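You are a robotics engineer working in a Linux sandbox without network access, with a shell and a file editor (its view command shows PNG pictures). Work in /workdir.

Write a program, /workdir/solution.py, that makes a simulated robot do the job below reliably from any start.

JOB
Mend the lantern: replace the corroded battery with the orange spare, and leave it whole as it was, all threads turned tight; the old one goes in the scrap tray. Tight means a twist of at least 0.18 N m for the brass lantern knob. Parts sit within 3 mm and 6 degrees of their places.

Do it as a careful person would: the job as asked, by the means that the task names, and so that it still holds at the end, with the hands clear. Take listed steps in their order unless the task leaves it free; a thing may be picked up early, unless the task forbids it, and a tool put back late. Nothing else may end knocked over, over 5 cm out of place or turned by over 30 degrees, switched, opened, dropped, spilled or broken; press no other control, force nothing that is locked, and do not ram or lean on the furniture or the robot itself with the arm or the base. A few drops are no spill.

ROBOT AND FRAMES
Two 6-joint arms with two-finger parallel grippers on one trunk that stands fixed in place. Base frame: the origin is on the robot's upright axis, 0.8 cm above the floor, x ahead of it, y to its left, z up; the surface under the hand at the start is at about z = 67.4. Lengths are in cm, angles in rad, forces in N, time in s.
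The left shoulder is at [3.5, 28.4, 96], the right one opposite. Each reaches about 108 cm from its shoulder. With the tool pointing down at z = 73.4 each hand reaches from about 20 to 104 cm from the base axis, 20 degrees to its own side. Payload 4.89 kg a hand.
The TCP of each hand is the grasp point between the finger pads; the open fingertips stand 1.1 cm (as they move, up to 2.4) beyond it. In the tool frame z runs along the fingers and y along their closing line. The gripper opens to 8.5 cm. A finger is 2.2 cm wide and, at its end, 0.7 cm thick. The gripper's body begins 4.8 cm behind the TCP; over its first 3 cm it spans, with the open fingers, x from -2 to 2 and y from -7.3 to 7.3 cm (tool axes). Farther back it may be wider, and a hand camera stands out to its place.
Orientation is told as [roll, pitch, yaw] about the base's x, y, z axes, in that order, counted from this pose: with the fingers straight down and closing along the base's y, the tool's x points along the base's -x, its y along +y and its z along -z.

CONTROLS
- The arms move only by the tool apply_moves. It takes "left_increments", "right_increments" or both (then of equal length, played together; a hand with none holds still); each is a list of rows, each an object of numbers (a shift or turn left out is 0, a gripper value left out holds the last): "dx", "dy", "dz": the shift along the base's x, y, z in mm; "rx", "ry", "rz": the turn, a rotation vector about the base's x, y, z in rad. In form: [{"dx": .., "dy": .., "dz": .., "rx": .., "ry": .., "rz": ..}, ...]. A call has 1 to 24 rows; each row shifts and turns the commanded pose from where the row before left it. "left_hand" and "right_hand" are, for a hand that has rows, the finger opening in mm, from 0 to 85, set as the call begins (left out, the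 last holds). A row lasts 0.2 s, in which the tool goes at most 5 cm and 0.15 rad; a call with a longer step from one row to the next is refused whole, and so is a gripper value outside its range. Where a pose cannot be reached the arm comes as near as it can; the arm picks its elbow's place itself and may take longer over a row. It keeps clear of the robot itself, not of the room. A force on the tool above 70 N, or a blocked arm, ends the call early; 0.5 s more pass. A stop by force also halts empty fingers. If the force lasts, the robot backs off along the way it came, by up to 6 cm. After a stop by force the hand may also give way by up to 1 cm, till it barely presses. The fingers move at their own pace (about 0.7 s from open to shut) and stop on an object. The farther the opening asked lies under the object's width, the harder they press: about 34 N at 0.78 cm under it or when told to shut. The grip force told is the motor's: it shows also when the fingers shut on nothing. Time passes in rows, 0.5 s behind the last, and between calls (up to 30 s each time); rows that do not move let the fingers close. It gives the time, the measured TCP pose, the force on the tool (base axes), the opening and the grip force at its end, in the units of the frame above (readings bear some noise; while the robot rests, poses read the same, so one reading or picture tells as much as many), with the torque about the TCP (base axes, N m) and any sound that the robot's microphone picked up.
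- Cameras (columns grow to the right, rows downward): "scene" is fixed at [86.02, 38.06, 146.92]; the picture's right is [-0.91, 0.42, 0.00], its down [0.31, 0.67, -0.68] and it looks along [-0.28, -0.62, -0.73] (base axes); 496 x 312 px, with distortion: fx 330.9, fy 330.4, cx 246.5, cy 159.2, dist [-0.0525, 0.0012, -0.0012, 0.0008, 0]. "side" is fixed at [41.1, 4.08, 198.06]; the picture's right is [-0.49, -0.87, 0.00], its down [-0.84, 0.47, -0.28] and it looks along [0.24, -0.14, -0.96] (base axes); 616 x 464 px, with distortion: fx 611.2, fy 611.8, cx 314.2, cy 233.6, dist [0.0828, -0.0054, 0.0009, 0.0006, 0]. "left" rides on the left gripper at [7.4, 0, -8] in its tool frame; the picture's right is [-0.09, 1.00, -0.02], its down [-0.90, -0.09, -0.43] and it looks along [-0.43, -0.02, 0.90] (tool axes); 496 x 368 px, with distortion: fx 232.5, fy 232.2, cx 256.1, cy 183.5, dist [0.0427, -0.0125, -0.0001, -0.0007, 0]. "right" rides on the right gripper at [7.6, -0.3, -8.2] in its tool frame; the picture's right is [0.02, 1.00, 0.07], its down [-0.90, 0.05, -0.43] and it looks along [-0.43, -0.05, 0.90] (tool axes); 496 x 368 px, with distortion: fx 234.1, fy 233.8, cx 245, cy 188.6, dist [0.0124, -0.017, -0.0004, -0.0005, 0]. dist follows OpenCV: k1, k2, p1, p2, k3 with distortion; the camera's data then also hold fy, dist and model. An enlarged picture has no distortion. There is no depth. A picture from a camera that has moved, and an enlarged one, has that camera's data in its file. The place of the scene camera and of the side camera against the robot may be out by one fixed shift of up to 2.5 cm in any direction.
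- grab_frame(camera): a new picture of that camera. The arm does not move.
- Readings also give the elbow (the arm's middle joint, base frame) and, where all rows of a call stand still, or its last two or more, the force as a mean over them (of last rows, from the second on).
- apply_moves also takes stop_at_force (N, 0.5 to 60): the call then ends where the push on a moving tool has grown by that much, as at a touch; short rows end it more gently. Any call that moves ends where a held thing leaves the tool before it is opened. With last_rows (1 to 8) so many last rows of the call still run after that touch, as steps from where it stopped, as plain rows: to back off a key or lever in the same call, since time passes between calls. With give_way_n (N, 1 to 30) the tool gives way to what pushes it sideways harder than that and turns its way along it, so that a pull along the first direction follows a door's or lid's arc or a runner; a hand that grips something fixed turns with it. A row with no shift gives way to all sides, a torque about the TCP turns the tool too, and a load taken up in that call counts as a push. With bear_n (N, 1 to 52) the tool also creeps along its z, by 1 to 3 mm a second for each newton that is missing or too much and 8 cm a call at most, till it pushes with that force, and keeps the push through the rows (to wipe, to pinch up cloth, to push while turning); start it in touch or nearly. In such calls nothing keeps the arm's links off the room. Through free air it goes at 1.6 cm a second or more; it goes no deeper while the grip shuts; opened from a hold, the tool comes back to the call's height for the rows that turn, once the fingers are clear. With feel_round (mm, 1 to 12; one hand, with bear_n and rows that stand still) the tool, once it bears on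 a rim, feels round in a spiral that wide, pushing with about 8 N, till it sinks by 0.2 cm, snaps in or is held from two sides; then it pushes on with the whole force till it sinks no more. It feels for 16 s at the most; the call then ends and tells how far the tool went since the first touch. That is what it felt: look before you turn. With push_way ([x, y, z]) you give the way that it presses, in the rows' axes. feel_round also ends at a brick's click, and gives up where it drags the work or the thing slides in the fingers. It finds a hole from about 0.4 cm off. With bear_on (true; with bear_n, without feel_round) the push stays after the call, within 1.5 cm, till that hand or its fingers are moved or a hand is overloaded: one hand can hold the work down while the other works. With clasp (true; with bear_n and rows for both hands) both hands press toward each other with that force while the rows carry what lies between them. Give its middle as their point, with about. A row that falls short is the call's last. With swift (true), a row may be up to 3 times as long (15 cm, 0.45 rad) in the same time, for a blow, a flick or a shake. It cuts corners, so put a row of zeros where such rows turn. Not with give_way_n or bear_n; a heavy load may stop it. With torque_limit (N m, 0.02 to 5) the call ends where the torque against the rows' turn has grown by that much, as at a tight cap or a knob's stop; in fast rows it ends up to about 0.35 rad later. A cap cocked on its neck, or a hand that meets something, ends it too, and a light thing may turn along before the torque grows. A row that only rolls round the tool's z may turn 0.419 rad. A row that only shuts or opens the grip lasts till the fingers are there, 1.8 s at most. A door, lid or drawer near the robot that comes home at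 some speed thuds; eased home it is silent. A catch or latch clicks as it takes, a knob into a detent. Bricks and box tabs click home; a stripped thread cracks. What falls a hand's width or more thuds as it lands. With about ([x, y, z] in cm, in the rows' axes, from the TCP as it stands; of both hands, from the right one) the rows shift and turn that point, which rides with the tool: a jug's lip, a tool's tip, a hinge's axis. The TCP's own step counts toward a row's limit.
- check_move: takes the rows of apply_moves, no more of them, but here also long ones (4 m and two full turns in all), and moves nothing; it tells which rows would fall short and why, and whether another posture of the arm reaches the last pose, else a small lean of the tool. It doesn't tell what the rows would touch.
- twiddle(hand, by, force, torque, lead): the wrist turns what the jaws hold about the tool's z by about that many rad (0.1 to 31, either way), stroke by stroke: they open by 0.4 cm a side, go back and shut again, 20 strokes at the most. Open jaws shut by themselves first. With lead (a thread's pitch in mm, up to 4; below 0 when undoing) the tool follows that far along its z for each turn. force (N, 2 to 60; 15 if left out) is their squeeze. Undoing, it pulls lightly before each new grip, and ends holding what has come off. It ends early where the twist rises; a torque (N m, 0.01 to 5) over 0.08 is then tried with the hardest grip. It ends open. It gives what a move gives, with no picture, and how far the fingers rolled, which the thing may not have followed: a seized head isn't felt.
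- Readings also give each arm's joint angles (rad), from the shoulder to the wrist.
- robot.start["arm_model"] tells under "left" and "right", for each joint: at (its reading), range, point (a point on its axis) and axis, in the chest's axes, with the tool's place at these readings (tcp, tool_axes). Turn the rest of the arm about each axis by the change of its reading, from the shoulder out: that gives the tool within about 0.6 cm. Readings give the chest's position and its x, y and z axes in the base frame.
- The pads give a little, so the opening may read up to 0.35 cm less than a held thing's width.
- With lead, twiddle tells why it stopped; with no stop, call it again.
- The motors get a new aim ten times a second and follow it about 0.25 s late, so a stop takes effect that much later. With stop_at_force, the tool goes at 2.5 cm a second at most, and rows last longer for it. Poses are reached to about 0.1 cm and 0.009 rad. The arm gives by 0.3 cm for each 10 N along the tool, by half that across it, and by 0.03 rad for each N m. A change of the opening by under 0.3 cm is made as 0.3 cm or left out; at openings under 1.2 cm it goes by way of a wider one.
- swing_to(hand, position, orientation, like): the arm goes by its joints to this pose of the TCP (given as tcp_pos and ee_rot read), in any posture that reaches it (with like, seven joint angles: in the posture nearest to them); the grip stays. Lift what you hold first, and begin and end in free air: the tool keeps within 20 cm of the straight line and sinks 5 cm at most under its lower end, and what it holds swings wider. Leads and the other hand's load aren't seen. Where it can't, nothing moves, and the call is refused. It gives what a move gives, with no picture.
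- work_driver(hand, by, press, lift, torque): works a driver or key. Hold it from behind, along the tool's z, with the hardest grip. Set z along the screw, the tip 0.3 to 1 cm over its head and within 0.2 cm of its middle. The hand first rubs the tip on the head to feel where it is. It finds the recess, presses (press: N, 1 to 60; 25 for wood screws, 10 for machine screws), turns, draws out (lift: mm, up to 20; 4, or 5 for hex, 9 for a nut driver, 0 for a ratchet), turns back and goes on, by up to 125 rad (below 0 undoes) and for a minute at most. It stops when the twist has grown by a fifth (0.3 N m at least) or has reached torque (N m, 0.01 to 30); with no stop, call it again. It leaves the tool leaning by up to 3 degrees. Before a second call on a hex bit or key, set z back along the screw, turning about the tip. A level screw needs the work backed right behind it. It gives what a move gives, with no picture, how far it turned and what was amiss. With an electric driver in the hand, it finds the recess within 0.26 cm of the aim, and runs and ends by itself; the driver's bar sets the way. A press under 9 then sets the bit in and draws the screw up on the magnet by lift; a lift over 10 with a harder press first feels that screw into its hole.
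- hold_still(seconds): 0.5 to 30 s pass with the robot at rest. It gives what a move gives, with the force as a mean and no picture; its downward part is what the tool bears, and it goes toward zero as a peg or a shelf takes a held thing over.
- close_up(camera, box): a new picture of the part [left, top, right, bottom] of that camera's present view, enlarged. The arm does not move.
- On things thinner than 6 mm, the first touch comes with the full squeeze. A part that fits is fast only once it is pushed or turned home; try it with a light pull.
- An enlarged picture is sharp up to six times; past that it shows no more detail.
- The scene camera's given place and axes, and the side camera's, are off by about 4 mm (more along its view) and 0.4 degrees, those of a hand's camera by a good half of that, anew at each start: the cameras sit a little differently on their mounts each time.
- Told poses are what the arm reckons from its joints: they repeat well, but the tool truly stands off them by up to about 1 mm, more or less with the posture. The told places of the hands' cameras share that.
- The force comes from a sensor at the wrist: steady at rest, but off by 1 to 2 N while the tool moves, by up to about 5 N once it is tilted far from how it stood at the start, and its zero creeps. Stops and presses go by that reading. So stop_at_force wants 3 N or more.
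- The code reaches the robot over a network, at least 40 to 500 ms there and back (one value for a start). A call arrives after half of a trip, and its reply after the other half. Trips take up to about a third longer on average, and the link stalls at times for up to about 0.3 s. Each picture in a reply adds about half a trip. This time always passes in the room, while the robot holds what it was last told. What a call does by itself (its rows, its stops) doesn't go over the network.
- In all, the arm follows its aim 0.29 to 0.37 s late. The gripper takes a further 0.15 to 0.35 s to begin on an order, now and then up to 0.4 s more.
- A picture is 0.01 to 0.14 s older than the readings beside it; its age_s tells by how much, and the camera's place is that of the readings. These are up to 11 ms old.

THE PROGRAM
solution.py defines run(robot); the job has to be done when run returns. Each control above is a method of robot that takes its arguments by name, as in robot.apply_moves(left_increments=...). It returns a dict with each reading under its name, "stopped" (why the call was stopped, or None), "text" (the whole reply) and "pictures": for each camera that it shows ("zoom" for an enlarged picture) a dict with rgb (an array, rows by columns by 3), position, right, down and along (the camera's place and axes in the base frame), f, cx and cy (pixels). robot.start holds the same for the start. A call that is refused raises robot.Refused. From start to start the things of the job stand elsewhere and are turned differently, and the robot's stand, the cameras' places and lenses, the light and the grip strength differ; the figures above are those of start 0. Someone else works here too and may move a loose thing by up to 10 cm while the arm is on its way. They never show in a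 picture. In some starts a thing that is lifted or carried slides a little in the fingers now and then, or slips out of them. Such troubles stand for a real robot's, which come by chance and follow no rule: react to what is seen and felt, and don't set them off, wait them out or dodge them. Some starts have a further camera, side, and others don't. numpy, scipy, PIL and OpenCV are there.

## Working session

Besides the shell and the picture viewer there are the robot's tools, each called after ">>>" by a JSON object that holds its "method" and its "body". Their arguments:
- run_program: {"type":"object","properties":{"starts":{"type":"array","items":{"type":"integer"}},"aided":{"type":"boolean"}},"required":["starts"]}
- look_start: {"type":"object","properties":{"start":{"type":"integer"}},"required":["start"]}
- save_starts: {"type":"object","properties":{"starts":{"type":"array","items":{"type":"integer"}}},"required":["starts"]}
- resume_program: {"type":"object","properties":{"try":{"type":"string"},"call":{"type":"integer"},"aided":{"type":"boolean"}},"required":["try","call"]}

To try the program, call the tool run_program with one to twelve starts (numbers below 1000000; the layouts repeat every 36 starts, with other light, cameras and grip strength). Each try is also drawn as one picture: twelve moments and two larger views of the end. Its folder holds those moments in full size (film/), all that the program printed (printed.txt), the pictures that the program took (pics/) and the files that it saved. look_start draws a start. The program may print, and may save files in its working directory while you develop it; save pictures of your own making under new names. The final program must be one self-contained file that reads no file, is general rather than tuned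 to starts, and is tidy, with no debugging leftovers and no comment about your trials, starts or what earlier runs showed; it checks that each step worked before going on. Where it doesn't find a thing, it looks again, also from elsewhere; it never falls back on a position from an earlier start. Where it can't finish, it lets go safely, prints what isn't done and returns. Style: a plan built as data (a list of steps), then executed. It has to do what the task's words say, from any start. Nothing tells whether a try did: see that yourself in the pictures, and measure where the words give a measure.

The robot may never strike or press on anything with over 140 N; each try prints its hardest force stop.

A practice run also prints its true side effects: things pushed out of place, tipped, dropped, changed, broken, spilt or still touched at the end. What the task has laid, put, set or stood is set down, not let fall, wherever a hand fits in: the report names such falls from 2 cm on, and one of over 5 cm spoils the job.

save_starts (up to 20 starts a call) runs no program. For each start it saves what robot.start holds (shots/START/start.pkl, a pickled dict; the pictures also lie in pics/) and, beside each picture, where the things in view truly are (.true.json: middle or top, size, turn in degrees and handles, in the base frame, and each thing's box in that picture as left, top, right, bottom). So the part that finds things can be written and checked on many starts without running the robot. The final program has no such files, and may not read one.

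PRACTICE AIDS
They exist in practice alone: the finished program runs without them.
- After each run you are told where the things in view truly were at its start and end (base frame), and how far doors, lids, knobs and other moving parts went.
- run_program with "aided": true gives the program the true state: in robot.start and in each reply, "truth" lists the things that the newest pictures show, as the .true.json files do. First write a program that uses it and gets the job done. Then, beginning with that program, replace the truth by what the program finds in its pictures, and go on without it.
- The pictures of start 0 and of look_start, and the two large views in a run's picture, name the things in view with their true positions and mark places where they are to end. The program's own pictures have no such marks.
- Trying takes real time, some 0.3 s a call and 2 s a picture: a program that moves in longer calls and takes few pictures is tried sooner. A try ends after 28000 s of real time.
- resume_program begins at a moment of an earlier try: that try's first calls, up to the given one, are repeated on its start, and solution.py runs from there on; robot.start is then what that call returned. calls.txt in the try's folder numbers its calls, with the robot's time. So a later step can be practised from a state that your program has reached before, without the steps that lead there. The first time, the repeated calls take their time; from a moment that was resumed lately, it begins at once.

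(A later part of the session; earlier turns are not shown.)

```bash
cd /workdir && cat core.py
```

```text
"""Mends the lantern: swaps its corroded battery for the orange spare and closes it up again.

Lengths are in cm, angles in rad, forces in N and torques in N m, in the base frame.
A tool's attitude is a yaw about the upright and a lean about the fingers' closing line.
"""
from contextlib import contextmanager, suppress
from dataclasses import dataclass, field, replace
from functools import cached_property

import cv2
import numpy as np
from scipy import ndimage
from scipy.optimize import least_squares
from scipy.spatial.transform import Rotation

UP = np.array([0.0, 0.0, 1.0])
WIDE_OPEN = 8.5
ROLL_LIMIT = 2.9
HAND_BALLS = np.array([(7.5, 0, -8.5, 3.0), (0, 0, -12, 4.5), (0, 0, -20, 5.5), (0, 0, -28, 7.5)]
                      + [(0, side * y, z, radius) for side in (-1, 1)
                         for y, z, radius in ((5.3, -6, 2.3), (4.5, -2, 1.7), (3.3, 1.2, 1.2))])


class Trouble(Exception):
    """A step did not work."""


class Slip(Trouble):
    """The fingers have lost their hold."""


def attitude(yaw, lean=0.0):
    """The tool's axes as columns; a positive lean swings the fingers away from the camera's side."""
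    return Rotation.from_euler("yz", [-lean, yaw]).as_matrix() @ np.diag([-1.0, 1.0, -1.0])


def heading(angle):
    return np.array([np.cos(angle), np.sin(angle), 0.0])


def unit(vector):
    return vector / np.linalg.norm(vector, axis=-1, keepdims=True)


def wrap(angle):
    return (angle + np.pi) % (2 * np.pi) - np.pi


def at_height(point, z):
    return np.array([point[0], point[1], z], float)


def apart(a, b):
    """Distance in plan."""
    return np.linalg.norm(np.asarray(a)[..., :2] - np.asarray(b)[..., :2], axis=-1)


def tip_reach(opening):
    """How far the fingertips stand beyond the TCP: they swing on links 5.7 cm long."""
    return np.sqrt(5.7 ** 2 - (opening / 2 - 0.65) ** 2) - 3.3


# ---------------------------------------------------------------- arms

class Arm:
    """One arm with its gripper and camera. It keeps track of the pose last commanded.

    Tall things stand at the table's back. Counted along `inward`, the arm moves freely up to `open_air`,
    feels its way from there, and never passes `fence`.
    """

    def __init__(self, robot, side, readings):
        self.robot, self.side, self.readings = robot, side, readings
        self.aim, self.aim_axes = self.position, self.axes
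        self.yaw, self.lean = self.read("ee_rot")[2], 0.0
        self.lens = robot.start["pictures"][side]
        self.mount = (self.lens["position"] - self.position) @ self.axes
        self.mount_axes = self.axes.T @ np.column_stack([self.lens[k] for k in ("right", "down", "along")])
        self.mount_error = np.zeros(6)
        self.inward, self.open_air, self.fence, self.floor = heading(0.0), np.inf, np.inf, -np.inf
        model = robot.start["arm_model"][side]
        joints, pivots = np.array(model["point"]), np.array(model["axis"])
        self.base = np.array(robot.start["chest position"]) + joints[0] @ np.array(robot.start["chest axes"])
        self.span = sum(np.linalg.norm(np.cross(joints[a] - joints[b], pivots[1])) for a, b in ((3, 1), (4, 3)))
        self.side_offset = (joints[5] - joints[0]) @ pivots[1]
        self.wrist_link = abs((joints[6] - joints[5]) @ pivots[5])
        self.tool_length = abs((model["tcp"] - joints[5]) @ pivots[6])

    def read(self, name):
        return np.array(self.readings[f"{self.side}_{name}"], float)

    @property
    def position(self):
        return self.read("tcp_pos")

    @property
    def axes(self):
        return Rotation.from_euler("xyz", self.read("ee_rot")).as_matrix() @ attitude(0.0)

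    @property
    def opening(self):
        return float(self.read("gripper_width"))

    @property
    def force(self):
        return self.read("ft_force")

    @property
    def twist(self):
        """The torque on the tool about the upright: positive while it tightens."""
        return self.read("wrist_torque")[2]

    def bearing(self, point):
        """The direction of the arm's plane with the wrist over this point."""
        x, y = (point - self.base)[:2]
        return np.arctan2(y, x) - np.arcsin(self.side_offset / np.hypot(x, y))

    def posture(self, point, yaw, lean):
        """The tool's roll in this pose, and the places of the wrist, of its bend and of the forearm's end."""
        axes = attitude(yaw, lean)
        wrist = point - self.tool_length * axes[:, 2]
        bearing = self.bearing(wrist)
        across = heading(bearing + np.pi / 2)
        link = unit(np.cross(axes[:, 2], across))
        roll = yaw - bearing + wrap(np.arctan2(-link @ axes[:, 1], -link @ axes[:, 0]) - yaw + bearing)
        bend = wrist - self.wrist_link * link
        return roll, wrist, bend, bend - self.side_offset * across

    def intrusion(self, point, yaw=0.0, lean=0.0):
        """How far inward the wrist or the forearm's end stands in this pose."""
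        return np.max(np.array(self.posture(point, yaw, lean)[1:]) @ self.inward)

    def slack(self, point, yaw=None, lean=0.0):
        """How much farther out the wrist could go in this pose; negative when out of reach or past the fence."""
        yaw = self.bearing(point) if yaw is None else yaw
        roll, _, _, forearm = self.posture(point, yaw, lean)
        if abs(roll) > ROLL_LIMIT or forearm[2] < self.floor:
            return -np.inf
        return min(self.span - np.linalg.norm(forearm - self.base), self.fence - self.intrusion(point, yaw, lean))

    def clearance(self, body, point, yaw, lean):
        """The gap between the body and the hand, wrist and forearm in this pose."""
        _, _, bend, forearm = self.posture(point, yaw, lean)
        balls = np.vstack([point + HAND_BALLS[:, :3] @ attitude(yaw, lean).T,
                           bend + np.outer([-0.2, 0.3, 0.8, 1.3], forearm - bend),
                           forearm + np.outer([7.0, 14.0, 21.0], unit(self.base - forearm))])
        beside = (apart(balls, body.middle) - min(body.radius, 3.0)).clip(0)
        above = (balls[:, 2] - body.base[2] - body.height).clip(0)
        return np.min(np.hypot(beside, above) - np.r_[HAND_BALLS[:, 3], np.full(7, 7.0)])

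    def within_reach(self, point, in_open_air=False):
        """The nearest point at the same height that the tool reaches pointing down."""
        while True:
            if self.intrusion(point) > (self.open_air if in_open_air else self.fence) - 0.4:
                point = point - 0.25 * self.inward
            elif self.slack(point) < 0.4:
                point = point - 0.25 * heading(self.bearing(point))
            else:
                return point

    def rows_to(self, point=None, yaw=None, lean=None, pace=4.0, turn_pace=0.4):
        """Rows that lead straight from the commanded pose to a new one, which becomes the commanded pose."""
        start = np.r_[self.aim, self.yaw, self.lean]
        goal = np.r_[self.aim if point is None else point,
                     self.yaw if yaw is None else yaw, self.lean if lean is None else lean]
        way = goal - start
        rows = []
        if not np.allclose(self.aim_axes, attitude(self.yaw, self.lean)):
            turn = Rotation.from_matrix(attitude(self.yaw, self.lean) @ self.aim_axes.T).as_rotvec()
            count = int(np.linalg.norm(turn) / 0.14) + 1
            rows = [np.r_[0.0, 0.0, 0.0, turn / count]] * count
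            self.aim_axes = attitude(self.yaw, self.lean)
        if way[:3].any() or start[4] or goal[4]:
            turn_pace = min(turn_pace, 0.14)
        count = int(max(np.linalg.norm(way[:3]) / pace, np.linalg.norm(way[3:]) / turn_pace)) + 1
        for pose in np.linspace(start, goal, count + 1)[1:]:
            axes = attitude(*pose[3:])
            rows.append(np.r_[10 * way[:3] / count, Rotation.from_matrix(axes @ self.aim_axes.T).as_rotvec()])
            self.aim_axes = axes
        self.aim, self.yaw, self.lean = goal[:3], goal[3], goal[4]
        return rows

    def send(self, rows, opening=None, **stops):
        """Makes one call of the robot. Tells why it was stopped, if it was."""
        call = {f"{self.side}_increments": [dict(zip(("dx", "dy", "dz", "rx", "ry", "rz"), map(float, row)))
                                            for row in rows]}
        if opening is not None:
            call[f"{self.side}_hand"] = float(10 * np.clip(opening, 0.0, WIDE_OPEN))
        try:
            self.readings.update(self.robot.apply_moves(**call, **stops))
        except self.robot.Refused as refusal:
            self.resume()
            raise Trouble(f"a move of the {self.side} arm was refused: {refusal}") from refusal
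        return self.readings["stopped"]

    def play(self, rows, opening=None, **stops):
        """Sets the fingers, then runs the rows. Tells whether one of the stops asked for ended them."""
        if opening is not None:
            rows = still(1) + rows
        for first in range(0, len(rows), 24):
            stopped = self.send(rows[first:first + 24], None if first else opening, **stops)
            if stopped:
                on_line = "on the row's line" in stopped and np.allclose(rows[-1][3:], 0.0)
                self.resume(rows[-1][:3] if on_line else None)
                if "left the tool" in stopped:
                    raise Slip(stopped)
                if not stops:
                    raise Trouble(stopped)
                return True
            due = self.aim - sum(row[:3] for row in rows[first + 24:]) / 10
            if np.linalg.norm(self.position - due) > 0.8 + 0.08 * np.linalg.norm(self.force):
                self.resume()
                raise Trouble(f"the {self.side} arm fell short of its aim")
        return False

    def resume(self, line=None):
        """Takes up the commanded pose where a stop has left it: on the line of the move, or at the measured pose."""
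        if np.any(line):
            self.aim = self.aim + (self.position - self.aim) @ unit(line) * unit(line)
            return
        self.aim, self.aim_axes = self.position, self.axes
        _, pitch, yaw = self.read("ee_rot")
        model = self.robot.start["arm_model"][self.side]
        rolled = self.bearing(self.aim) + self.read("joint angles")[6] * np.sign(model["axis"][6][2])
        self.yaw = rolled + wrap(yaw - rolled)
        self.lean = -pitch if abs(pitch) > 0.03 else 0.0

    def go(self, point=None, yaw=None, lean=None, opening=None, pace=4.0):
        self.play(self.rows_to(point, yaw, lean, pace), opening)

    def trim(self, lever=(0.0, 0.0, 0.0)):
        """Takes up the joints' play, till the point `lever` of the tool is over its commanded place."""
        for _ in range(4):
            miss = self.aim + self.aim_axes @ lever - self.position - self.axes @ lever
            if np.hypot(*miss[:2]) < 0.06:
                return
            self.play([np.r_[8 * miss, 0.0, 0.0, 0.0]])

    def grip(self, opening):
        self.play([], opening)

    def approach(self, point, opening=None):
        """Goes slowly to the point, through what ought to be free air."""
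        if self.play(self.rows_to(point, pace=0.5), opening, stop_at_force=8.0):
            raise Trouble(f"the {self.side} hand met something on its way")

    def venture(self, point, yaw, lean):
        """Feels its way inward to the point. If it meets something, it backs off and draws the fence there."""
        if self.play(self.rows_to(point, yaw, lean, pace=0.5), stop_at_force=12.0):
            self.fence = self.intrusion(self.aim, self.yaw, self.lean) - 1.0
            self.open_air = min(self.open_air, self.fence)
            self.go(self.aim - 3.0 * self.inward)
            raise Trouble(f"the {self.side} hand met something above the table")
        self.trim()

    def feel_down(self, z, force=4.0, pace=0.2):
        """Sinks to the height z at most. Tells whether it touched something on the way."""
        return self.play(self.rows_to(at_height(self.aim, z), pace=pace), stop_at_force=force)

    def ease_off(self):
        """Ends a press from above, and takes the pose in which the hand comes to rest for the commanded one."""
        self.send([np.r_[5 * UP, 0.0, 0.0, 0.0]] * 3 + still(3), self.opening + 0.8)
        self.resume()

    def look(self, point, size):
        """An enlarged picture, `size` high at the point, as nearly centred on it as the camera allows."""
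        x, y, depth = ((point - self.position) @ self.axes - self.mount) @ self.mount_axes
        frame = np.array(self.lens["rgb"].shape[1::-1], float)
        half = frame / 2 * np.clip(size * self.lens["f"] / depth / frame[1], 1 / 6, 1.0)
        middle = np.array([x, y]) * self.lens["f"] / depth + [self.lens["cx"], self.lens["cy"]]
        middle = np.clip(middle, half, frame - half)
        box = [int(round(edge)) for edge in np.r_[middle - half, middle + half]]
        try:
            return View(self.robot.close_up(camera=self.side, box=box)["pictures"]["zoom"], self)
        except self.robot.Refused as refusal:
            raise Trouble(f"a picture was refused: {refusal}") from refusal


def still(count):
    return [np.zeros(6)] * count
```

```bash
cd /workdir && sed -n 1,470p job.py
```

```text
# ---------------------------------------------------------------- the lantern's build
# These are proportions: the lantern's true width and height are measured, and scale them.

FOOT = [Drum(4.5, 0.0, 0.85)]
STEM = [Drum(0.8, 0.0, 10.8)]
SOCKET = [Drum(0.845, -0.4, 1.67)]
POLE = Drum(0.25, 4.9, 4.9)
CELL_HEAD = [Drum(0.63, 1.67, 4.75), POLE]
GREY_CELL = [Drum(0.63, 0.0, 4.75, hue="grey"), POLE]
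ORANGE_CELL = [Drum(0.63, 0.0, 3.85, hue="orange"), Drum(0.63, 3.85, 4.75), POLE]
GLOBE = [Drum(2.5, 0.0, 6.8, clear=True), Drum(2.3, 0.0, 6.8, clear=True)]
HOOD = [Drum(2.6, 0.54, 2.1), Drum(2.38, 2.1, 2.1), Drum(1.15, 2.1, 2.1), Drum(0.31, 2.1, 2.1)]
KNOB = [Drum(1.08, 0.0, 1.34, dome=0.42)]
LANTERN = FOOT + [drum.raised(7.6) for drum in HOOD[:2]] + [drum.raised(9.8) for drum in KNOB]
HOOD_TOP = 9.7
SOCKET_OFFSET = 1.22
HOLDER_PLATE = 1.2


@dataclass(eq=False)
class Part:
    """A piece that comes off the lantern or goes onto it."""
    name: str
    drums: list
    grip: float        # how far below its top the fingertips take it
    seat: float        # the height of its underside when it is set on the lantern
    entry: float       # how far it sinks from where it meets the lantern to its seat
    sure: float        # the likeness from which it counts as seen
    seated: bool = True
    doubted: bool = False
    body: Body = None
    seat_yaw: float = None
    rest_yaw: float = None
    bad_yaws: list = field(default_factory=list)

    @property
    def is_cell(self):
        return POLE in self.drums

    @property
    def ends(self):
        """The tilts and turns in which it may stand, leaving out upside down where that makes no difference."""
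        return [(0.0, 0.0)] + [(np.pi, 0.0)] * (self.drums not in (GLOBE, GREY_CELL))

    def grip_point(self, yaw, lean):
        """The TCP at which a tool in this attitude holds the part."""
        body, fingers = self.body, attitude(yaw, lean)[:, 2]
        above_middle = max(body.height / 2 - self.grip * body.scale[2] + 0.8, 0.48 if body.is_lying else 0.2)
        tips = body.middle + above_middle * (body.axis if body.axis[2] > -0.5 else UP) + 0.8 * fingers
        tips[2] = max(tips[2], body.underside[2] + 0.2 + 1.1 * abs(np.sin(lean)))
        return tips - tip_reach(2 * body.radius) * fingers


# ---------------------------------------------------------------- the work

WORKPLACE = np.array([75.0, 3.0, 68.0])
WORKPLACE_REACH = (39.0, 68.0)
LOOKOUT = np.array([62.0, 3.0, 110.0])
OPEN_DEPTH = 15.0
WORK_DEPTH = 22.5
REACHING_LEAN = 0.35
RIGHTING_LEAN = 0.5
STEADYING_LEAN = 0.8
STEEPEST_LEAN = 1.2
SQUEEZE = 0.8
ROUND_KNOB = 3.3
STROKE = 2.78
TWIST_BINDING = 0.07
TWIST_ENOUGH = 0.23
TWIST_AIM = 0.33


class Job:
    """What is known of the workplace, and the handgrips of the repair."""

    def __init__(self, robot):
        readings = dict(robot.start)
        self.arms = [Arm(robot, side, readings) for side in ("left", "right")]
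        self.arm = self.worker = self.helper = None
        self.parts = {part.name: part for part in (
            Part("knob", KNOB, grip=1.45, seat=10.25, entry=0.75, sure=0.33),
            Part("hood", HOOD, grip=1.35, seat=7.6, entry=3.4, sure=0.28),
            Part("globe", GLOBE, grip=2.5, seat=1.4, entry=0.8, sure=0.16),
            Part("old battery", GREY_CELL, grip=2.3, seat=2.6, entry=1.67, sure=0.24),
            Part("spare", ORANGE_CELL, grip=2.3, seat=2.6, entry=1.67, sure=0.24, seated=False))}
        self.held = self.hold = None
        self.views = []
        self.table = self.lantern = self.portrait = self.home = self.socket = self.tray = self.relay = None
        self.bad_spots = []

    # ------------------------------------------------------------ moving about

    @property
    def travel_height(self):
        """The TCP's height at which the fingers and what they hold pass over the lantern."""
        below = max(2.4, np.linalg.norm(self.hold.base)) if self.held else 2.4
        return self.lantern.base[2] + self.lantern.height + 1.2 + below

    def travel(self, point, yaw, lean=0.0):
        """Rises, crosses through the open air with the tool upright and ends above the point."""
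        arm = self.arm
        start, goal = (at_height(end, max(end[2], self.travel_height)) for end in (arm.aim, point))
        out, over = (arm.within_reach(end, in_open_air=True) for end in (start, goal))
        rows = arm.rows_to(start, pace=1.2 if self.held else 3.0) + still(1) if start[2] > arm.aim[2] else []
        if arm.lean or apart(start, out):
            rows += arm.rows_to(out, lean=0.0, pace=3.0)
        safe_roll = STROKE - 0.012 * apart(out, over)
        roll = np.clip(arm.yaw - arm.bearing(out), -safe_roll, safe_roll)
        rows += arm.rows_to(yaw=arm.bearing(out) + roll)
        rows += arm.rows_to(over, arm.bearing(over) + roll, pace=3.0)
        rows += arm.rows_to(yaw=np.clip(yaw, arm.bearing(over) - ROLL_LIMIT, arm.bearing(over) + ROLL_LIMIT))
        deep = arm.intrusion(goal, yaw, lean) > arm.open_air
        if not deep and (lean or apart(over, goal)):
            rows += arm.rows_to(goal, yaw, lean, pace=3.0)
        arm.play(rows, None if self.held or arm.opening > 8.0 else WIDE_OPEN)
        if deep:
            arm.venture(goal, yaw, lean)

    def withdraw(self, arm):
        arm.go(arm.within_reach(np.array([48.0, np.copysign(48.0, arm.base[1]), self.table.z + 32])), 0.0, 0.0)

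    def stand_clear(self):
        if self.arm:
            above = self.arm.within_reach(at_height(self.arm.aim, self.travel_height), in_open_air=True)
            self.travel(above, self.arm.bearing(above))
            self.withdraw(self.arm)

    def use(self, arm):
        if arm is not self.arm:
            self.stand_clear()
            self.arm = arm

    def loose_parts(self, but=None):
        return [part for part in self.parts.values() if part.body and not part.seated and part not in (but, self.held)]

    def standing(self, but=None):
        """The bodies on the table that a hand has to keep clear of; the lantern comes first."""
        lantern = self.lantern if self.parts["globe"].seated else replace(self.lantern, drums=STEM)
        return [lantern] + [part.body for part in self.loose_parts(but)]

    def stance(self, arm, tcp_for, leans, avoid, liked=None, yaws=None, merit=lambda yaw: 0.0):
        """The roomiest (TCP, yaw, lean) that the arm reaches, with the first lean that has any, or None."""
        bearing = arm.bearing(tcp_for(0.0, 0.0))
        liked = bearing if liked is None else liked
        yaws = liked + np.arange(-40, 41) * 0.14 if yaws is None else yaws
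        for lean in leans:
            options = []
            for yaw in yaws[abs(yaws - bearing) < STROKE + 0.02]:
                point = tcp_for(yaw, lean)
                above = at_height(point, self.travel_height + (0.0 if self.held else 2.5))
                room = min([2.0] + [arm.clearance(body, point, yaw, lean) for body in avoid])
                if room > -0.5 and min(arm.slack(point, yaw, lean), arm.slack(above, yaw, lean)) >= 0.4:
                    options.append((room + merit(yaw) - 0.3 * abs(yaw - liked), yaw))
            if options:
                yaw = max(options)[1]
                return tcp_for(yaw, lean), yaw, lean
        return None

    def free_spots(self, shared):
        """Bare spots of the table that the working hand reaches, or both hands; the handiest come first."""
        spots = self.table.grid[::3, ::3].reshape(-1, 3) * [1, 1, 0] + self.lantern.base * UP
        inset, room = (self.table.read(chart, spots) for chart in (self.table.inset, self.table.room))
        taken = [(self.lantern.base, 10.5), (self.tray, 11.0)] + [(body.middle, 8.5) for body in self.standing()]
        taken += [(spot, 7.5) for spot in self.bad_spots + ([] if shared or self.relay is None else [self.relay])]
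        margin = np.min([inset - 4.5, room - 4.5] + [apart(spots, place) - gap for place, gap in taken], axis=0)
        cost = apart(spots, self.lantern.base) + 0.7 * self.table.depth(spots)
        cost -= 2.2 * inset.clip(0, 12) + 30 * margin.clip(max=0)
        for spot in spots[margin > -1.5][np.argsort(cost[margin > -1.5])]:
            above = spot + 20 * UP
            if self.worker.slack(above) > 1.0 and (
                    not shared or self.helper.slack(above, self.helper.bearing(spot), REACHING_LEAN) > 1.0):
                yield spot

    # ------------------------------------------------------------ looking

    def look_at(self, point, size, yaw, height=0.0, shift=0.0):
        """A picture of the point from above it, or from as near as the arm gets."""
        z = max(self.travel_height, self.table.z + height)
        vantage = self.arm.within_reach(at_height(point + shift, z))
        bearing = self.arm.bearing(vantage)
        self.travel(vantage, np.clip(yaw, bearing - STROKE, bearing + STROKE))
        return self.arm.look(point, size)

    def find_table(self):
        """Finds from close to the trunk where the table's front edge runs."""
        left, right = self.arms
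        left.go(np.array([38.0, 40.0, LOOKOUT[2]]), 0.0, 0.0, WIDE_OPEN)
        for x in (48.0, 56.0, 40.0):
            views = []
            for y in (-24.0, -8.0, 8.0):
                right.go(np.array([x, y, LOOKOUT[2]]), 0.0, 0.3, None if views else WIDE_OPEN)
                views.append(right.look(np.array([x + 19, y, WORKPLACE[2]]), 58.0))
            with suppress(Trouble):
                self.chart(views)
                return
        raise Trouble("the table is not in sight")

    def chart(self, views):
        """Charts the table from these views, and fences both arms off from its back."""
        table = self.table = Table(views, WORKPLACE, WORKPLACE_REACH)
        for arm in self.arms:
            arm.inward, arm.floor = table.inward, table.z + 10.0
            arm.open_air, arm.fence = table.front + OPEN_DEPTH, table.front + WORK_DEPTH

    def survey(self):
        """Looks along the table's edge with both hands, from other stations and farther inward each time."""
        (left, right), inward, shift = self.arms, self.table.inward, len(self.views) / 2
        middle = LOOKOUT - max(self.table.depth(LOOKOUT) + 5.0, 0.0) * inward
        self.withdraw(left)
        for arm, places in ((right, (-5, -23, -41, -59)), (left, (59, 41, 23, 5))):
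            for place in places:
                station = middle + (place + shift * np.sign(place)) * np.cross(UP, inward)
                off_trunk = np.r_[max(station[0], 36.0), station[1:]]
                arm.go(arm.within_reach(off_trunk, in_open_air=True), np.arctan2(inward[1], inward[0]), 0.25)
                self.views.append(arm.look(at_height(station, WORKPLACE[2]) + (17 + shift / 2) * inward, 50 + shift))
        self.chart(self.views[-8:])
        usual = Body(LANTERN, np.zeros(3), np.array([1.0, 1.0, 0.95]))
        likeness, self.lantern = next(likely_places([usual], self.views[-8:], self.table.grid, self.table.inset > 0, 1))
        tray = self.table.find_tray(self.views)
        if likeness < 0.27 or not tray:
            raise Trouble(f"the {'lantern' if tray else 'scrap tray'} is not in sight")
        self.tray = tray[0]

    def share_out(self):
        """Gives the work to the nearer hand, and lets both hands pass freely over the lantern."""
        self.worker, self.helper = sorted(self.arms, key=lambda arm: apart(arm.base, self.lantern.base))
        self.withdraw(self.helper)
        self.arm = self.worker
        for arm in self.arms:
            arm.open_air = max(arm.open_air, arm.intrusion(self.lantern.base) + 2.5)
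            arm.fence = max(arm.fence, arm.open_air)

    def follow_lantern(self, turn):
        """Looks from higher up for a lantern that is not where it was thought to be."""
        foot = replace(self.lantern, drums=FOOT)
        view = self.look_at(foot.base, 36.0, self.arm.bearing(foot.base) + turn, height=28.0)
        likeness, foot = foot.best_near(view, 15.0)
        if likeness > 0.25:
            self.lantern.base = foot.base

    def find_foot(self, yaw):
        """Fixes the lantern's place from a look with the hand at this yaw. Gives the view."""
        for turn in (0.0, 1.5, -1.5):
            view = self.look_at(self.lantern.base + (4.0 if self.held else 5.5) * UP, 15.0, yaw)
            likeness, foot = replace(self.lantern, drums=FOOT).best_near(view, 1.5)
            if likeness > 0.28:
                self.lantern.base = fit_place([(view, foot)]).base
                return view
            self.follow_lantern(turn)
        raise Trouble("the lantern is not in sight")

    def portray(self, stations, known=lambda body: []):
        """Views of the lantern from (roll, shift, height) stations, and the lantern fitted to them with the camera."""
        arm, views = self.arm, []
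        for roll, shift, height in stations:
            yaw = arm.bearing(self.lantern.base) + roll
            views.append(self.look_at(self.lantern.base + 6.0 * UP, 14.5, yaw, height, shift * heading(yaw)))
        seen = calibrate(views, self.lantern, known)
        if min(seen.best_near(view, 0.1)[0] for view in views) < 0.33:
            arm.mount_error = np.zeros(6)
            self.follow_lantern(1.5)
            raise Trouble(f"the {arm.side} hand's views of the lantern disagree")
        return views, seen

    def measure_lantern(self):
        self.portrait = self.portray([(0, 0, 0), (0, -5, 21), (1.6, 6, 18), (-1.9, 0, 17), (-STROKE, 0, 0)])
        self.lantern = replace(self.portrait[1])

    def feel_lantern(self):
        """Touches the hood on both sides of the knob, and corrects the measures by the height felt."""
        arm, lantern = self.arm, self.lantern
        self.find_foot(arm.bearing(lantern.base) - STROKE)
        touch = lantern.base + (HOOD_TOP * lantern.scale[2] + tip_reach(ROUND_KNOB)) * UP
        arm.approach(touch + 2.0 * UP, ROUND_KNOB)
        if not arm.feel_down(touch[2] - 2.0) or arm.position[2] > touch[2] + 1.2:
            raise Trouble("the hood was not felt where it was seen")
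        top = arm.position[2] - tip_reach(ROUND_KNOB)
        felt = calibrate(*self.portrait, lambda body: [100 * (body.base[2] + HOOD_TOP * body.scale[2] - top)])
        self.lantern = replace(felt, base=at_height(lantern.base, felt.base[2]))

    def gauge_helper(self):
        """Finds how the helping hand's camera sits, from its views of the lantern, whose height and size are known."""
        self.use(self.helper)
        z, scale = self.lantern.base[2], self.lantern.scale
        self.portray([(1.7, 0, 18), (0.9, 0, 23), (-1.4, 0, 17)],
                     lambda body: np.r_[100 * (body.base[2] - z), 1000 * (body.scale - scale)])

    def find_socket(self, view, filled):
        """Finds the cell socket's offset from the lantern's axis."""
        socket = replace(self.seat(self.parts["hood"]), drums=SOCKET + CELL_HEAD if filled else SOCKET)
        socket.base[2] = self.lantern.base[2] + self.parts["spare"].seat * socket.scale[2]
        ring = socket.base + socket.spread([[SOCKET_OFFSET * heading(turn) for turn in np.arange(0, 2 * np.pi, 0.04)]])
        likeness, socket = replace(socket, base=ring[0, socket.likeness(view, ring).argmax()]).best_near(view, 0.25)
        if likeness < 0.2:
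            raise Trouble("the battery socket is not in sight")
        self.socket = at_height(fit_place([(view, socket)]).base - self.lantern.base, 0.0)

    def seat(self, part):
        """The part's body when it is set on the lantern."""
        base = self.lantern.base + part.seat * self.lantern.scale[2] * UP
        return Body(part.drums, base + self.socket if part.is_cell else base, self.lantern.scale)

    def seat_yaws(self, part):
        """The yaws at which the hand may work at the part's seat: a cell's fingers must pass beside the rod."""
        if not part.is_cell:
            return None
        return np.arctan2(-self.socket[1], -self.socket[0]) + np.pi * np.arange(-2, 3)

    def sight_seat(self, part):
        """Looks at the part's seat from the side that the hand will work from. Gives the view."""
        bearing = self.arm.bearing(self.lantern.base)
        if not part.is_cell:
            return self.find_foot(bearing if part.seat_yaw is None else part.seat_yaw)
        for _ in range(3):
            view = self.find_foot(bearing if self.socket is None else self.socket_yaw)
            self.find_socket(view, part.seated)
            part.seat_yaw = self.socket_yaw
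            if abs(part.seat_yaw - self.arm.yaw) < 0.4:
                break
        return view

    @property
    def socket_yaw(self):
        """The yaw that has the camera on the socket's side of the rod or, failing that, opposite."""
        bearing = self.arm.bearing(self.lantern.base)
        roll = wrap(np.arctan2(-self.socket[1], -self.socket[0]) - bearing)
        return bearing + (roll if abs(roll) < STROKE - 0.1 else wrap(roll + np.pi))

    def sight_knob(self, yaw):
        """The likeness of the knob on the rod, and the gap that it leaves above the hood."""
        view = self.find_foot(yaw)
        gaps = np.arange(0.0, 1.2, 0.03)
        bases = self.lantern.base + np.outer(HOOD_TOP * self.lantern.scale[2] + gaps, UP)
        return max(zip(self.seat(self.parts["knob"]).likeness(view, bases[None])[0], gaps))

    def seen_seated(self, part):
        if part.drums == KNOB:
            return self.sight_knob(self.arm.yaw)[0] > part.sure
        view = self.sight_seat(part)
        if not part.is_cell:
            return self.seat(part).best_near(view, 0.25)[0] > part.sure
        inside = replace(self.seat(part), drums=CELL_HEAD)
        on_rim = replace(inside, base=inside.base + inside.spread(part.entry * UP))
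        return inside.best_near(view, 0.25)[0] > max(0.2, on_rim.best_near(view, 0.5)[0] - 0.04)

    def confirm(self, part, guesses, yaw=None):
        """Looks closely from two sides; the guess that both views bear out best becomes the part's body."""
        middle = guesses[0].middle
        bearing = self.arm.bearing(middle)
        sides = (bearing - 1.4, bearing + 1.4)
        if yaw is not None and self.arm.slack(at_height(middle, self.travel_height)) > 0.0:
            sides = (yaw - np.copysign(1.4, yaw - bearing), yaw)
        views = [self.look_at(middle, 7.0 + guesses[0].height * 0.8, side) for side in sides]
        shifts = plan_grid(np.zeros(3), 1.5, 1.5 * views[0].pixel_size(middle))
        likeness, body = max((next(likely_places([guess], views, shifts)) for guess in guesses),
                             key=lambda found: found[0] - 0.04 * (found[1].axis[2] < -0.5))
        if likeness > part.sure:
            part.body = fit_place([(view, body.best_near(view, 0.15)[1]) for view in views])
        return likeness > part.sure

    def variants(self, part, body):
        """The body either way round, on the table and on something low; if it is lying, also a little turned."""
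        tilts = part.ends
        if body.is_lying:
            tilts = [(np.pi / 2, body.turn + flip + turn) for flip, _ in tilts for turn in np.linspace(-0.15, 0.15, 7)]
        return [body.resting(at_height(body.middle, self.lantern.base[2] + rise * body.scale[2]), *tilt)
                for rise in (0.0, HOLDER_PLATE) for tilt in tilts]

    def arm_for(self, point):
        """The working hand if it reaches the point when it leans, else the hand that is nearer."""
        above = at_height(point, self.travel_height + 3.0)
        if self.worker.slack(above, self.worker.bearing(point), 0.45) > 1.0:
            return self.worker
        return max(self.arms, key=lambda arm: arm.slack(above))

    def hiding_places(self, part, grid, doubt):
        """The grid's points at which the part may be: within `doubt` of its last place, or where the table was bare."""
        table = self.table
        allowed = (table.read(table.room, grid) > 0.5) & (table.depth(grid) < WORK_DEPTH + 9.0)
        allowed |= (apart(grid, part.body.middle) < doubt) | (apart(grid, self.lantern.base) < 8.0)
        allowed &= (table.read(table.inset, grid) > 0) & (apart(grid, self.lantern.base) > 2.5)
        for body in self.standing(but=part)[1:]:
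            allowed &= apart(grid, body.middle) > body.radius + 0.5
        return allowed & (apart(grid, self.tray) > 6.0) if part.is_cell else allowed

    def search(self, part, doubt=11.0):
        """Combs the table round the part's last place for it, standing, lying or upside down."""
        last = part.body.middle
        sides = [(np.pi / 2, turn) for turn in np.arange(0, np.pi * len(part.ends), 0.17)]
        kinds = [[part.body.resting(np.zeros(3), *tilt) for tilt in tilts] for tilts in (part.ends, sides)]
        spots = plan_grid(at_height(last, self.lantern.base[2]), 33.0, 16.0).reshape(-1, 3)
        for spot in sorted(spots, key=lambda spot: apart(spot, last)):
            grid = plan_grid(spot, 9.0, 0.15)
            allowed = self.hiding_places(part, grid, doubt)
            if allowed.mean() < 0.1 or self.arm_for(spot).slack(spot + 20 * UP) < -14.0:
                continue
            self.use(self.arm_for(spot))
            view = self.look_at(spot + UP, 26.0, self.arm.bearing(spot), height=22.0)
            finds = [found for postures in kinds for found in likely_places(postures, [view], grid, allowed, 2)]
            for likeness, guess in sorted(finds, key=lambda found: -found[0])[:3]:
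                if likeness > 0.75 * part.sure and self.confirm(part, self.variants(part, guess)):
                    return
        raise Trouble(f"the {part.name} is not to be found")

    def find_spare(self):
        """Checks the likeliest places of the survey from close by, and keeps a spot free for passing things over."""
        spare = self.parts["spare"]
        upright = Body(ORANGE_CELL, HOLDER_PLATE * self.lantern.scale[2] * UP, self.lantern.scale)
        grid = plan_grid(self.lantern.base, 45.0, 0.15)
        distance = apart(grid, self.lantern.base)
        in_front = (self.table.read(self.table.inset, grid) > 0) & (self.table.depth(grid) < WORK_DEPTH + 9.0)
        nearness = in_front * (distance > 6) * (1 - distance / 100)
        for _, guess in likely_places([upright], self.views[-8:], grid, nearness, 4):
            if self.arm_for(guess.base).slack(guess.base + 15 * UP) > -14.0:
                self.use(self.arm_for(guess.base))
                if self.confirm(spare, self.variants(spare, guess)):
                    break
        else:
            spare.body = upright.resting(self.lantern.base)
            self.search(spare, doubt=45.0)
        self.relay = next(self.free_spots(shared=True), None)

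    # ------------------------------------------------------------ taking and leaving

    def grip_stance(self, part, arm):
        """The stance in which the hand can take the part where it is, or None."""
        def merit(yaw):
            """Favours bare table under the fingertips, and shuns the yaws at which they have met something."""
            tips = body.middle + np.outer([-1, 1], (body.radius + 1.25) * heading(yaw + np.pi / 2))
            bare = self.table.read(self.table.room, tips).min().clip(0.8, 1.6)
            return 3 * bare - 4 * sum(np.cos(yaw - bad) ** 4 for bad in part.bad_yaws)

        body, yaws = part.body, None
        leans = (0.0, 0.2) * (arm is self.worker) + (REACHING_LEAN, 0.5, 0.7)
        if part.seated:
            return self.stance(arm, part.grip_point, leans, self.standing()[1:], part.seat_yaw, self.seat_yaws(part))
        if body.axis[2] < -0.5:
            leans = [RIGHTING_LEAN]
        elif body.is_lying:
            bearing = arm.bearing(body.middle)
            yaws = bearing + np.clip([wrap(body.turn + np.pi - bearing)], -2.72, 2.72)
            leans = [] if part.bad_yaws else [RIGHTING_LEAN, 0.0, -REACHING_LEAN, -0.7]
        return self.stance(arm, part.grip_point, leans, self.standing(but=part), part.rest_yaw, yaws, merit)

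    def arm_to_fetch(self, part, taker):
        """The hand that can take the part off the table; if both can, the one that is to have it."""
        nearer = self.arm_for(part.body.middle)
        able = [arm for arm in (taker, nearer, *self.arms) if self.grip_stance(part, arm)]
        return able[0] if able else nearer

    def locate(self, part):
        """Makes sure of the part's place just before it is taken."""
        if part.seated:
            self.sight_seat(part)
            part.body = self.seat(part)
            return
        stance = self.grip_stance(part, self.arm)
        if not self.confirm(part, [part.body], stance[1] if stance else None):
            self.search(part)

    def grasp(self, part, point, yaw, lean):
        arm, width = self.arm, 2 * part.body.radius
        opening = width + (1.0 if part.seated and part.is_cell else 1.8)
        self.travel(point, yaw, lean)
        met = (arm.play(arm.rows_to(point + (part.grip + 0.8) * UP, pace=0.5), opening, stop_at_force=8.0)
               or arm.feel_down(point[2], force=5.0, pace=0.5))
        if met:
            part.bad_yaws.append(yaw)
```

```bash
cd /workdir && sed -n 470,900p job.py
```

```text
            part.bad_yaws.append(yaw)
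            if arm.position[2] > point[2] + part.grip / 2:
                raise Trouble(f"the fingers met something on their way to the {part.name}")
        arm.trim()
        arm.grip(width - SQUEEZE)
        self.check_grip(part)

    def check_grip(self, part):
        """Fingers that shut on nothing at a seat show it to be empty, unless the lantern has just been moved."""
        excess, place = self.arm.opening - 2 * part.body.radius, self.lantern.base
        if abs(excess) > 0.35:
            self.let_go()
            if part.seated and excess < 0:
                self.find_foot(self.arm.yaw)
                part.seated = apart(place, self.lantern.base) > 1.0
            raise Trouble(f"the fingers missed the {part.name}")

    def note_held(self, part, body):
        """Notes the body's place in the tool's frame; the fingers have centred it between them."""
        arm = self.arm
        if part.seated:
            part.seat_yaw = arm.yaw
        elif None not in (part.seat_yaw, part.rest_yaw):
            part.seat_yaw += arm.yaw - part.rest_yaw
        self.held, part.seated, part.bad_yaws = part, False, []
        base = (body.base - arm.position) @ arm.axes * [1, 0, 1]
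        self.hold = replace(body, base=base, axes=arm.aim_axes.T @ body.axes)

    def carried(self, point, axes):
        """The held body with the tool in this pose."""
        return replace(self.hold, base=point + axes @ self.hold.base, axes=axes @ self.hold.axes)

    def resting_on(self, spot):
        """The TCP, as a function of yaw and lean, at which the held part rests on the spot."""
        return lambda yaw, lean: spot - self.carried(np.zeros(3), attitude(yaw, lean)).underside

    @property
    def upright_lean(self):
        """The tool's lean at which the held part is upright."""
        return round(float(np.arctan2(-self.hold.axis[0], -self.hold.axis[2])), 6)

    def still_holding(self):
        return abs(self.arm.opening - 2 * self.hold.radius) < 0.4

    def take(self, part, taker=None):
        """Gets the part into the hand, after standing it up or having it passed over if need be."""
        taker = taker or self.worker
        for _ in range(7):
            if self.held is part:
                return
            self.use(self.worker if part.seated else self.arm_to_fetch(part, taker))
            self.locate(part)
            stance = self.grip_stance(part, self.arm)
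            if stance:
                self.grasp(part, *stance)
                self.note_held(part, part.body)
                if self.arm is not taker or self.upright_lean and taker is self.worker:
                    self.set_down()
            elif part.seated or self.arm_to_fetch(part, taker) is self.arm:
                self.make_room(part)
        raise Trouble(f"the {part.name} does not come into the hand")

    def pull_clear(self, part):
        """Takes a lying part by its ends or flanks and lays it on a free spot. Tells whether there was a way."""
        body = part.body
        for width, yaw in ((body.height, body.turn + np.pi / 2), (2 * body.radius, body.turn)):
            lump = replace(part, body=Body([Drum(width / 2, 0.0, 2 * body.radius)], body.underside, np.ones(3)))
            stance = self.stance(self.arm, lump.grip_point, (0.0, REACHING_LEAN), self.standing(but=part),
                                 yaws=yaw + np.pi * np.arange(-3, 3))
            if stance and not any(abs(np.sin(yaw - bad)) < 0.5 for bad in part.bad_yaws[-1:]):
                self.grasp(lump, *stance)
                self.note_held(lump, lump.body)
                part.bad_yaws = []
                self.set_down()
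                part.body = body.resting(lump.body.base, np.pi / 2, body.turn + self.arm.yaw - stance[1])
                return True
        return False

    def make_room(self, part):
        """Gets a part out of a tight place, or the loose part next to it out of the hand's way."""
        if part.body.is_lying and self.pull_clear(part):
            return
        gaps = {other: apart(other.body.middle, part.body.middle) for other in self.loose_parts(but=part)}
        for other in sorted(gaps, key=gaps.get):
            if gaps[other] < 11.0 and any(self.grip_stance(other, arm) for arm in self.arms):
                self.put_aside(other)
                return
        raise Trouble(f"the {part.name} cannot be got at")

    def let_go(self, gap=1.4):
        """Opens the fingers a little and lifts them clear."""
        arm, self.held = self.arm, None
        arm.play(arm.rows_to(at_height(arm.aim, max(arm.aim[2], self.travel_height)), pace=2.0), arm.opening + gap)

    def sink(self, z, slack):
        """Pushes lightly down, past a brief snag too. Tells whether the TCP came to rest near the height z."""
        arm = self.arm
        for _ in range(6):
            before = arm.position[2]
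            if not arm.feel_down(z - 2.2, force=5.5, pace=0.25):
                return False
            if arm.position[2] < z + 0.25 or arm.position[2] > before - 0.1:
                break
        if not self.still_holding():
            raise Trouble(f"the {self.held.name} has slipped out")
        return arm.position[2] < z + slack

    def lower(self, point, yaw, lean):
        """Carries the held part over and lowers it till it touches. Tells whether that was near the point."""
        self.travel(point, yaw, lean)
        slack = self.held.grip if self.bad_spots else 1.2
        self.arm.approach(point + (slack + 0.3) * UP)
        return self.sink(point[2], slack)

    def set_down(self, shared=False):
        """Stands the held part on a free spot. If it is held so that it can't stand, it is laid down to be retaken."""
        arm, part, lying = self.arm, self.held, abs(self.upright_lean) > STEEPEST_LEAN
        lean, shared = round(self.upright_lean + lying * np.pi / 2, 4), shared or arm is self.helper
        for spot in self.free_spots(shared):
            stance = self.stance(arm, self.resting_on(spot), [lean], self.standing())
            if stance:
                break
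        else:
            raise Trouble(f"there is no room for the {part.name}")
        if not self.lower(*stance):
            self.bad_spots.append(spot)
            raise Trouble(f"the {part.name} did not meet the table")
        body = self.carried(arm.position, arm.axes)
        part.body = body.resting(at_height(body.middle, spot[2]), lying * np.pi / 2, body.turn)
        part.rest_yaw = arm.yaw if not (lean or shared or lying) else None
        self.let_go()

    def recover(self):
        """After trouble, frees the hand: sets down what it holds, or notes where that was lost."""
        if not self.arm:
            return
        self.arm.play(still(3))
        if self.held and self.still_holding():
            self.set_down()
            return
        lost = self.held
        if lost:
            place = self.carried(self.arm.position, self.arm.axes).base
            lost.body = self.hold.resting(at_height(place, self.lantern.base[2]))
        self.let_go()
        if lost and self.arm is self.worker and apart(lost.body.base, self.lantern.base) < 10.0:
            lost.seated = self.seen_seated(lost)

    def leave_off(self):
        """Lets go of what is still held where it meets something below, and takes the hands away."""
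        if self.held:
            self.arm.feel_down(self.lantern.base[2] + 2.0, force=5.5, pace=0.3)
            self.let_go()
        self.stand_clear()

    # ------------------------------------------------------------ the steps of the repair

    def carry_lantern(self, goal):
        """Carries the closed lantern by its hood to the goal, just above the table."""
        arm, hood = self.arm, self.parts["hood"]
        self.locate(hood)
        yaw, way = arm.bearing(goal), at_height(goal - self.lantern.base, 0.0)
        self.grasp(hood, hood.grip_point(yaw, REACHING_LEAN), yaw, REACHING_LEAN)
        for step in (0.9 * UP, way, -0.9 * UP):
            arm.go(arm.aim + step, pace=0.4)
        self.lantern.base = self.lantern.base + way
        self.let_go()

    def draw_near(self):
        """Brings the lantern nearer if it stands too far out for the upright tool."""
        place = self.lantern.base
        slack = self.arm.slack(place + 20 * UP)
        if slack < 1.8:
            self.home = place if self.home is None else self.home
            self.carry_lantern(place - (3.0 - slack) * heading(self.arm.bearing(place)))

    def put_back(self):
        if self.home is not None and apart(self.home, self.lantern.base) > 3.0:
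            self.carry_lantern(self.home)

    def knob_grip(self):
        """The TCP at which the fingers hold the screwed-down knob and just clear the hood."""
        return self.lantern.base + (HOOD_TOP * self.lantern.scale[2] + 0.5 + tip_reach(2.2)) * UP

    def reach_knob(self, knob, roll):
        """Brings the open fingers round the knob on the rod, with the wrist rolled so far. Gives the knob's gap."""
        self.use(self.worker)
        arm = self.arm
        _, gap = self.sight_knob(arm.bearing(self.lantern.base) + roll)
        knob.body = self.seat(knob)
        grip = self.knob_grip() + max(gap - 0.1, 0.0) * UP
        arm.approach(grip, ROUND_KNOB)
        arm.trim()
        return gap

    def unscrew(self, knob):
        """Undoes the knob stroke by stroke till a light pull lifts it; a push keeps the lantern from turning."""
        if not knob.seated:
            return
        self.reach_knob(knob, -STROKE)
        arm = self.arm
        arm.play(still(3))
        grip, first_yaw, idle = arm.aim, arm.yaw, arm.force[2]
        for stroke in range(14):
            press = 1.3 if stroke == 0 else 0.3
            arm.play(arm.rows_to(grip - press * UP) + still(1) + arm.rows_to(yaw=first_yaw + 2 * STROKE), opening=0.0)
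            level = at_height(grip, arm.position[2])
            for pull in (0.25, 0.55, 0.9, 1.5):
                arm.play(arm.rows_to(level + pull * UP) + still(2))
                self.check_grip(knob)
                if arm.force[2] - idle < -3.5:
                    break
            else:
                self.note_held(knob, replace(knob.body, base=knob.body.base + (arm.position[2] - level[2]) * UP))
                return
            arm.go(level, pace=0.3)
            grip = grip + 0.04 * UP
            arm.play(arm.rows_to(yaw=first_yaw) + arm.rows_to(grip), opening=ROUND_KNOB)
        raise Trouble("the knob does not come off")

    def put_aside(self, part):
        self.take(part)
        self.set_down()

    def sight_tray(self):
        """Looks at the tray, and round about if it has been moved. Tells whether a cell lies in it."""
        for turn, size, height in ((1.57, 24.0, 19.0), (-1.57, 44.0, 30.0), (0.0, 50.0, 34.0)):
            view = self.look_at(self.tray, size, self.arm.bearing(self.tray) + turn, height)
            found = self.table.find_tray([view])
            if found:
                self.tray = found[0]
                return found[1] > 3.2
        raise Trouble("the scrap tray is not in sight")

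    def tray_stance(self):
        """The stance that rests the held cell aslant in the tray, so that it comes to lie in the middle."""
        arm, floor = self.arm, at_height(self.tray, self.lantern.base[2] + 0.35)
        outward = arm.bearing(floor) + np.copysign(STROKE - 0.05, arm.yaw - arm.bearing(floor))
        leans = [self.upright_lean - slant for slant in (0.85, 0.7, 0.55)]
        return self.stance(arm, self.resting_on(floor), leans, self.standing(), outward)

    def scrap(self, cell):
        if cell.seated or not self.sight_tray():
            self.take(cell)
            if self.tray_stance():
                self.sight_tray()
            if not self.tray_stance():
                self.set_down(shared=True)
                self.take(cell, self.helper)
                self.sight_tray()
            stance = self.tray_stance()
            if not stance or not self.lower(*stance):
                raise Trouble("the tray's floor was not reached")
            cell.body = self.hold.resting(self.tray)
            self.let_go(gap=1.8)
            if not self.sight_tray():
                raise Trouble(f"the {cell.name} is not in the tray")
        cell.body = None

    def refit(self, part):
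        """Sets the part on its seat, trying a little to each side where it doesn't sink home.

        A part that isn't seen there afterwards is felt for and fitted anew; the second time, the feel decides.
        """
        self.take(part)
        self.sight_seat(part)
        arm, seat = self.arm, self.seat(part).base
        stance = self.stance(arm, lambda *tilt: seat - attitude(*tilt) @ self.hold.base, [0.0],
                             self.standing()[1:], part.seat_yaw, self.seat_yaws(part))
        if not stance or not self.still_holding():
            raise Trouble(f"the {part.name} is not held so that it can be fitted")
        home, entry = stance[0], part.entry * self.lantern.scale[2]
        self.travel(*stance)
        arm.approach(home + (entry + 0.9) * UP)
        for x, y in ((0, 0), (1, 0), (-1, 0), (0, 1), (0, -1), (2, 0), (-2, 0)):
            arm.go(home + attitude(arm.yaw) @ [0.15 * x, 0.15 * y, -entry - 0.9], pace=2.0)
            arm.trim(self.hold.base)
            if self.sink(home[2], slack=min(0.6 * entry, 0.5)):
                break
        else:
            raise Trouble(f"the {part.name} does not go home")
        part.seated = True
        self.let_go(gap=1.0)
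        if not self.seen_seated(part):
            self.grasp(part, *stance)
            if not part.doubted:
                part.doubted = True
                self.note_held(part, self.seat(part))
                raise Trouble(f"the {part.name} does not seem to sit right")
            self.let_go(gap=1.0)

    def screw_down(self, knob):
        """Runs the knob down and tightens it. One that doesn't go down to the hood is taken off again."""
        if not knob.seated:
            self.refit(knob)
        twist = 0.0
        for _ in range(4):
            if twist < 2 * TWIST_BINDING:
                self.run_down(knob)
            down = self.sight_knob(self.arm.bearing(self.lantern.base) + STROKE)[1] < 0.3
            if down:
                with suppress(Slip), self.foot_held():
                    twist = self.tighten(knob)
            if twist > TWIST_ENOUGH:
                print(f"The knob is tightened to {twist:.2f} N m.")
                return
        if not down:
            self.unscrew(knob)
        raise Trouble("the knob does not get tight")

    def run_down(self, knob):
        """Turns the knob on, stroke by stroke, till it begins to bind; a push keeps the lantern from turning."""
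        self.reach_knob(knob, STROKE)
        arm, lowest = self.arm, self.knob_grip()
        first_yaw = arm.yaw
        for _ in range(11):
            arm.go(arm.aim - 0.6 * UP, opening=0.0)
            self.check_grip(knob)
            binds = arm.play(arm.rows_to(yaw=first_yaw - 2 * STROKE, turn_pace=0.117), torque_limit=TWIST_BINDING)
            arm.go(at_height(lowest, arm.position[2]))
            grip = at_height(lowest, max(arm.position[2], lowest[2]))
            arm.play(arm.rows_to(grip) + arm.rows_to(yaw=first_yaw), opening=ROUND_KNOB)
            if binds:
                return

    @contextmanager
    def foot_held(self):
        """The helping hand presses the lantern's foot onto the table, with a finger on each side of the globe."""
        arm, lantern = self.helper, self.lantern
        yaw, opening = arm.bearing(lantern.base), 2 * self.seat(self.parts["globe"]).radius + 1.3
        contact = lantern.base + 1.05 * UP - 2.1 * heading(yaw)
        point = contact - attitude(yaw, STEADYING_LEAN) @ [1.1, 0.0, tip_reach(opening)]
        before = point + 5.0 * UP - 9.0 * heading(yaw)
        try:
            arm.go(before, yaw, STEADYING_LEAN, opening)
            arm.approach(point + 0.8 * UP)
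            if not arm.feel_down(point[2] - 1.0, force=6.0):
                raise Trouble("the helping hand did not feel the foot")
            arm.go(arm.aim - 1.1 * UP, pace=0.3)
            yield
        finally:
            arm.ease_off()
            arm.go(before, pace=2.0)
            self.withdraw(arm)

    def tighten(self, knob):
        """Turns the knob on in small steps, till it is tight or the pads slip. Gives the greatest twist read."""
        self.reach_knob(knob, STROKE)
        arm, idle, twist = self.arm, [], 0.0
        for _ in range(3):
            arm.play(still(2))
            idle.append(arm.twist)
        arm.grip(0.0)
        self.check_grip(knob)
        with suppress(Slip):
            for _ in range(22):
                arm.go(yaw=arm.yaw - 0.08)
                reading = arm.twist - np.mean(idle)
                twist = max(twist, reading)
                if twist > TWIST_AIM or twist > max(TWIST_ENOUGH, reading) + 0.06:
                    break
        self.let_go()
        return twist

    def inspect(self):
        """Looks whether the lantern is whole and the old battery still lies in the tray."""
        view = self.find_foot(self.arm.bearing(self.lantern.base))
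        if self.lantern.best_near(view, 0.2)[0] < 0.35:
            raise Trouble("the lantern does not look whole")
        if not self.sight_tray():
            raise Trouble("the old battery is not seen in the tray")


# ---------------------------------------------------------------- the plan

PLAN = [
    ("find the table", Job.find_table, None),
    ("find the lantern and the tray", Job.survey, None),
    ("share out the work between the hands", Job.share_out, None),
    ("measure the lantern", Job.measure_lantern, None),
    ("bring the lantern within reach", Job.draw_near, None),
    ("feel the lantern's height", Job.feel_lantern, None),
    ("gauge the helping hand's camera", Job.gauge_helper, None),
    ("find the spare", Job.find_spare, None),
    ("unscrew the knob", Job.unscrew, "knob"),
    ("put the knob aside", Job.put_aside, "knob"),
    ("put the hood aside", Job.put_aside, "hood"),
    ("put the globe aside", Job.put_aside, "globe"),
    ("lay the old battery in the scrap tray", Job.scrap, "old battery"),
    ("put the spare in", Job.refit, "spare"),
    ("put the globe back", Job.refit, "globe"),
    ("put the hood back", Job.refit, "hood"),
    ("set the knob on the rod", Job.refit, "knob"),
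    ("screw the knob tight", Job.screw_down, "knob"),
    ("stand the lantern where it was", Job.put_back, None),
    ("look the work over", Job.inspect, None),
    ("take the hands away", Job.stand_clear, None),
]
TRIES = 4


def attempt(action, on_trouble):
    """Tries an action a few times. Tells whether it worked in the end."""
    for _ in range(TRIES):
        try:
            action()
            return True
        except (Trouble, ValueError) as trouble:
            print(f"Trouble: {trouble}")
            if not on_trouble():
                break
    return False


def run(robot):
    job = Job(robot)

    def free_hand():
        return attempt(job.recover, lambda: True)

    for number, (_, step, name) in enumerate(PLAN):
        arguments = [job.parts[name]] if name else []
        if not attempt(lambda: step(job, *arguments), free_hand):
            attempt(job.leave_off, lambda: True)
            print("Not done: " + "; ".join(what for what, _, _ in PLAN[number:]) + ".")
            return
    print("The lantern is mended.")
```

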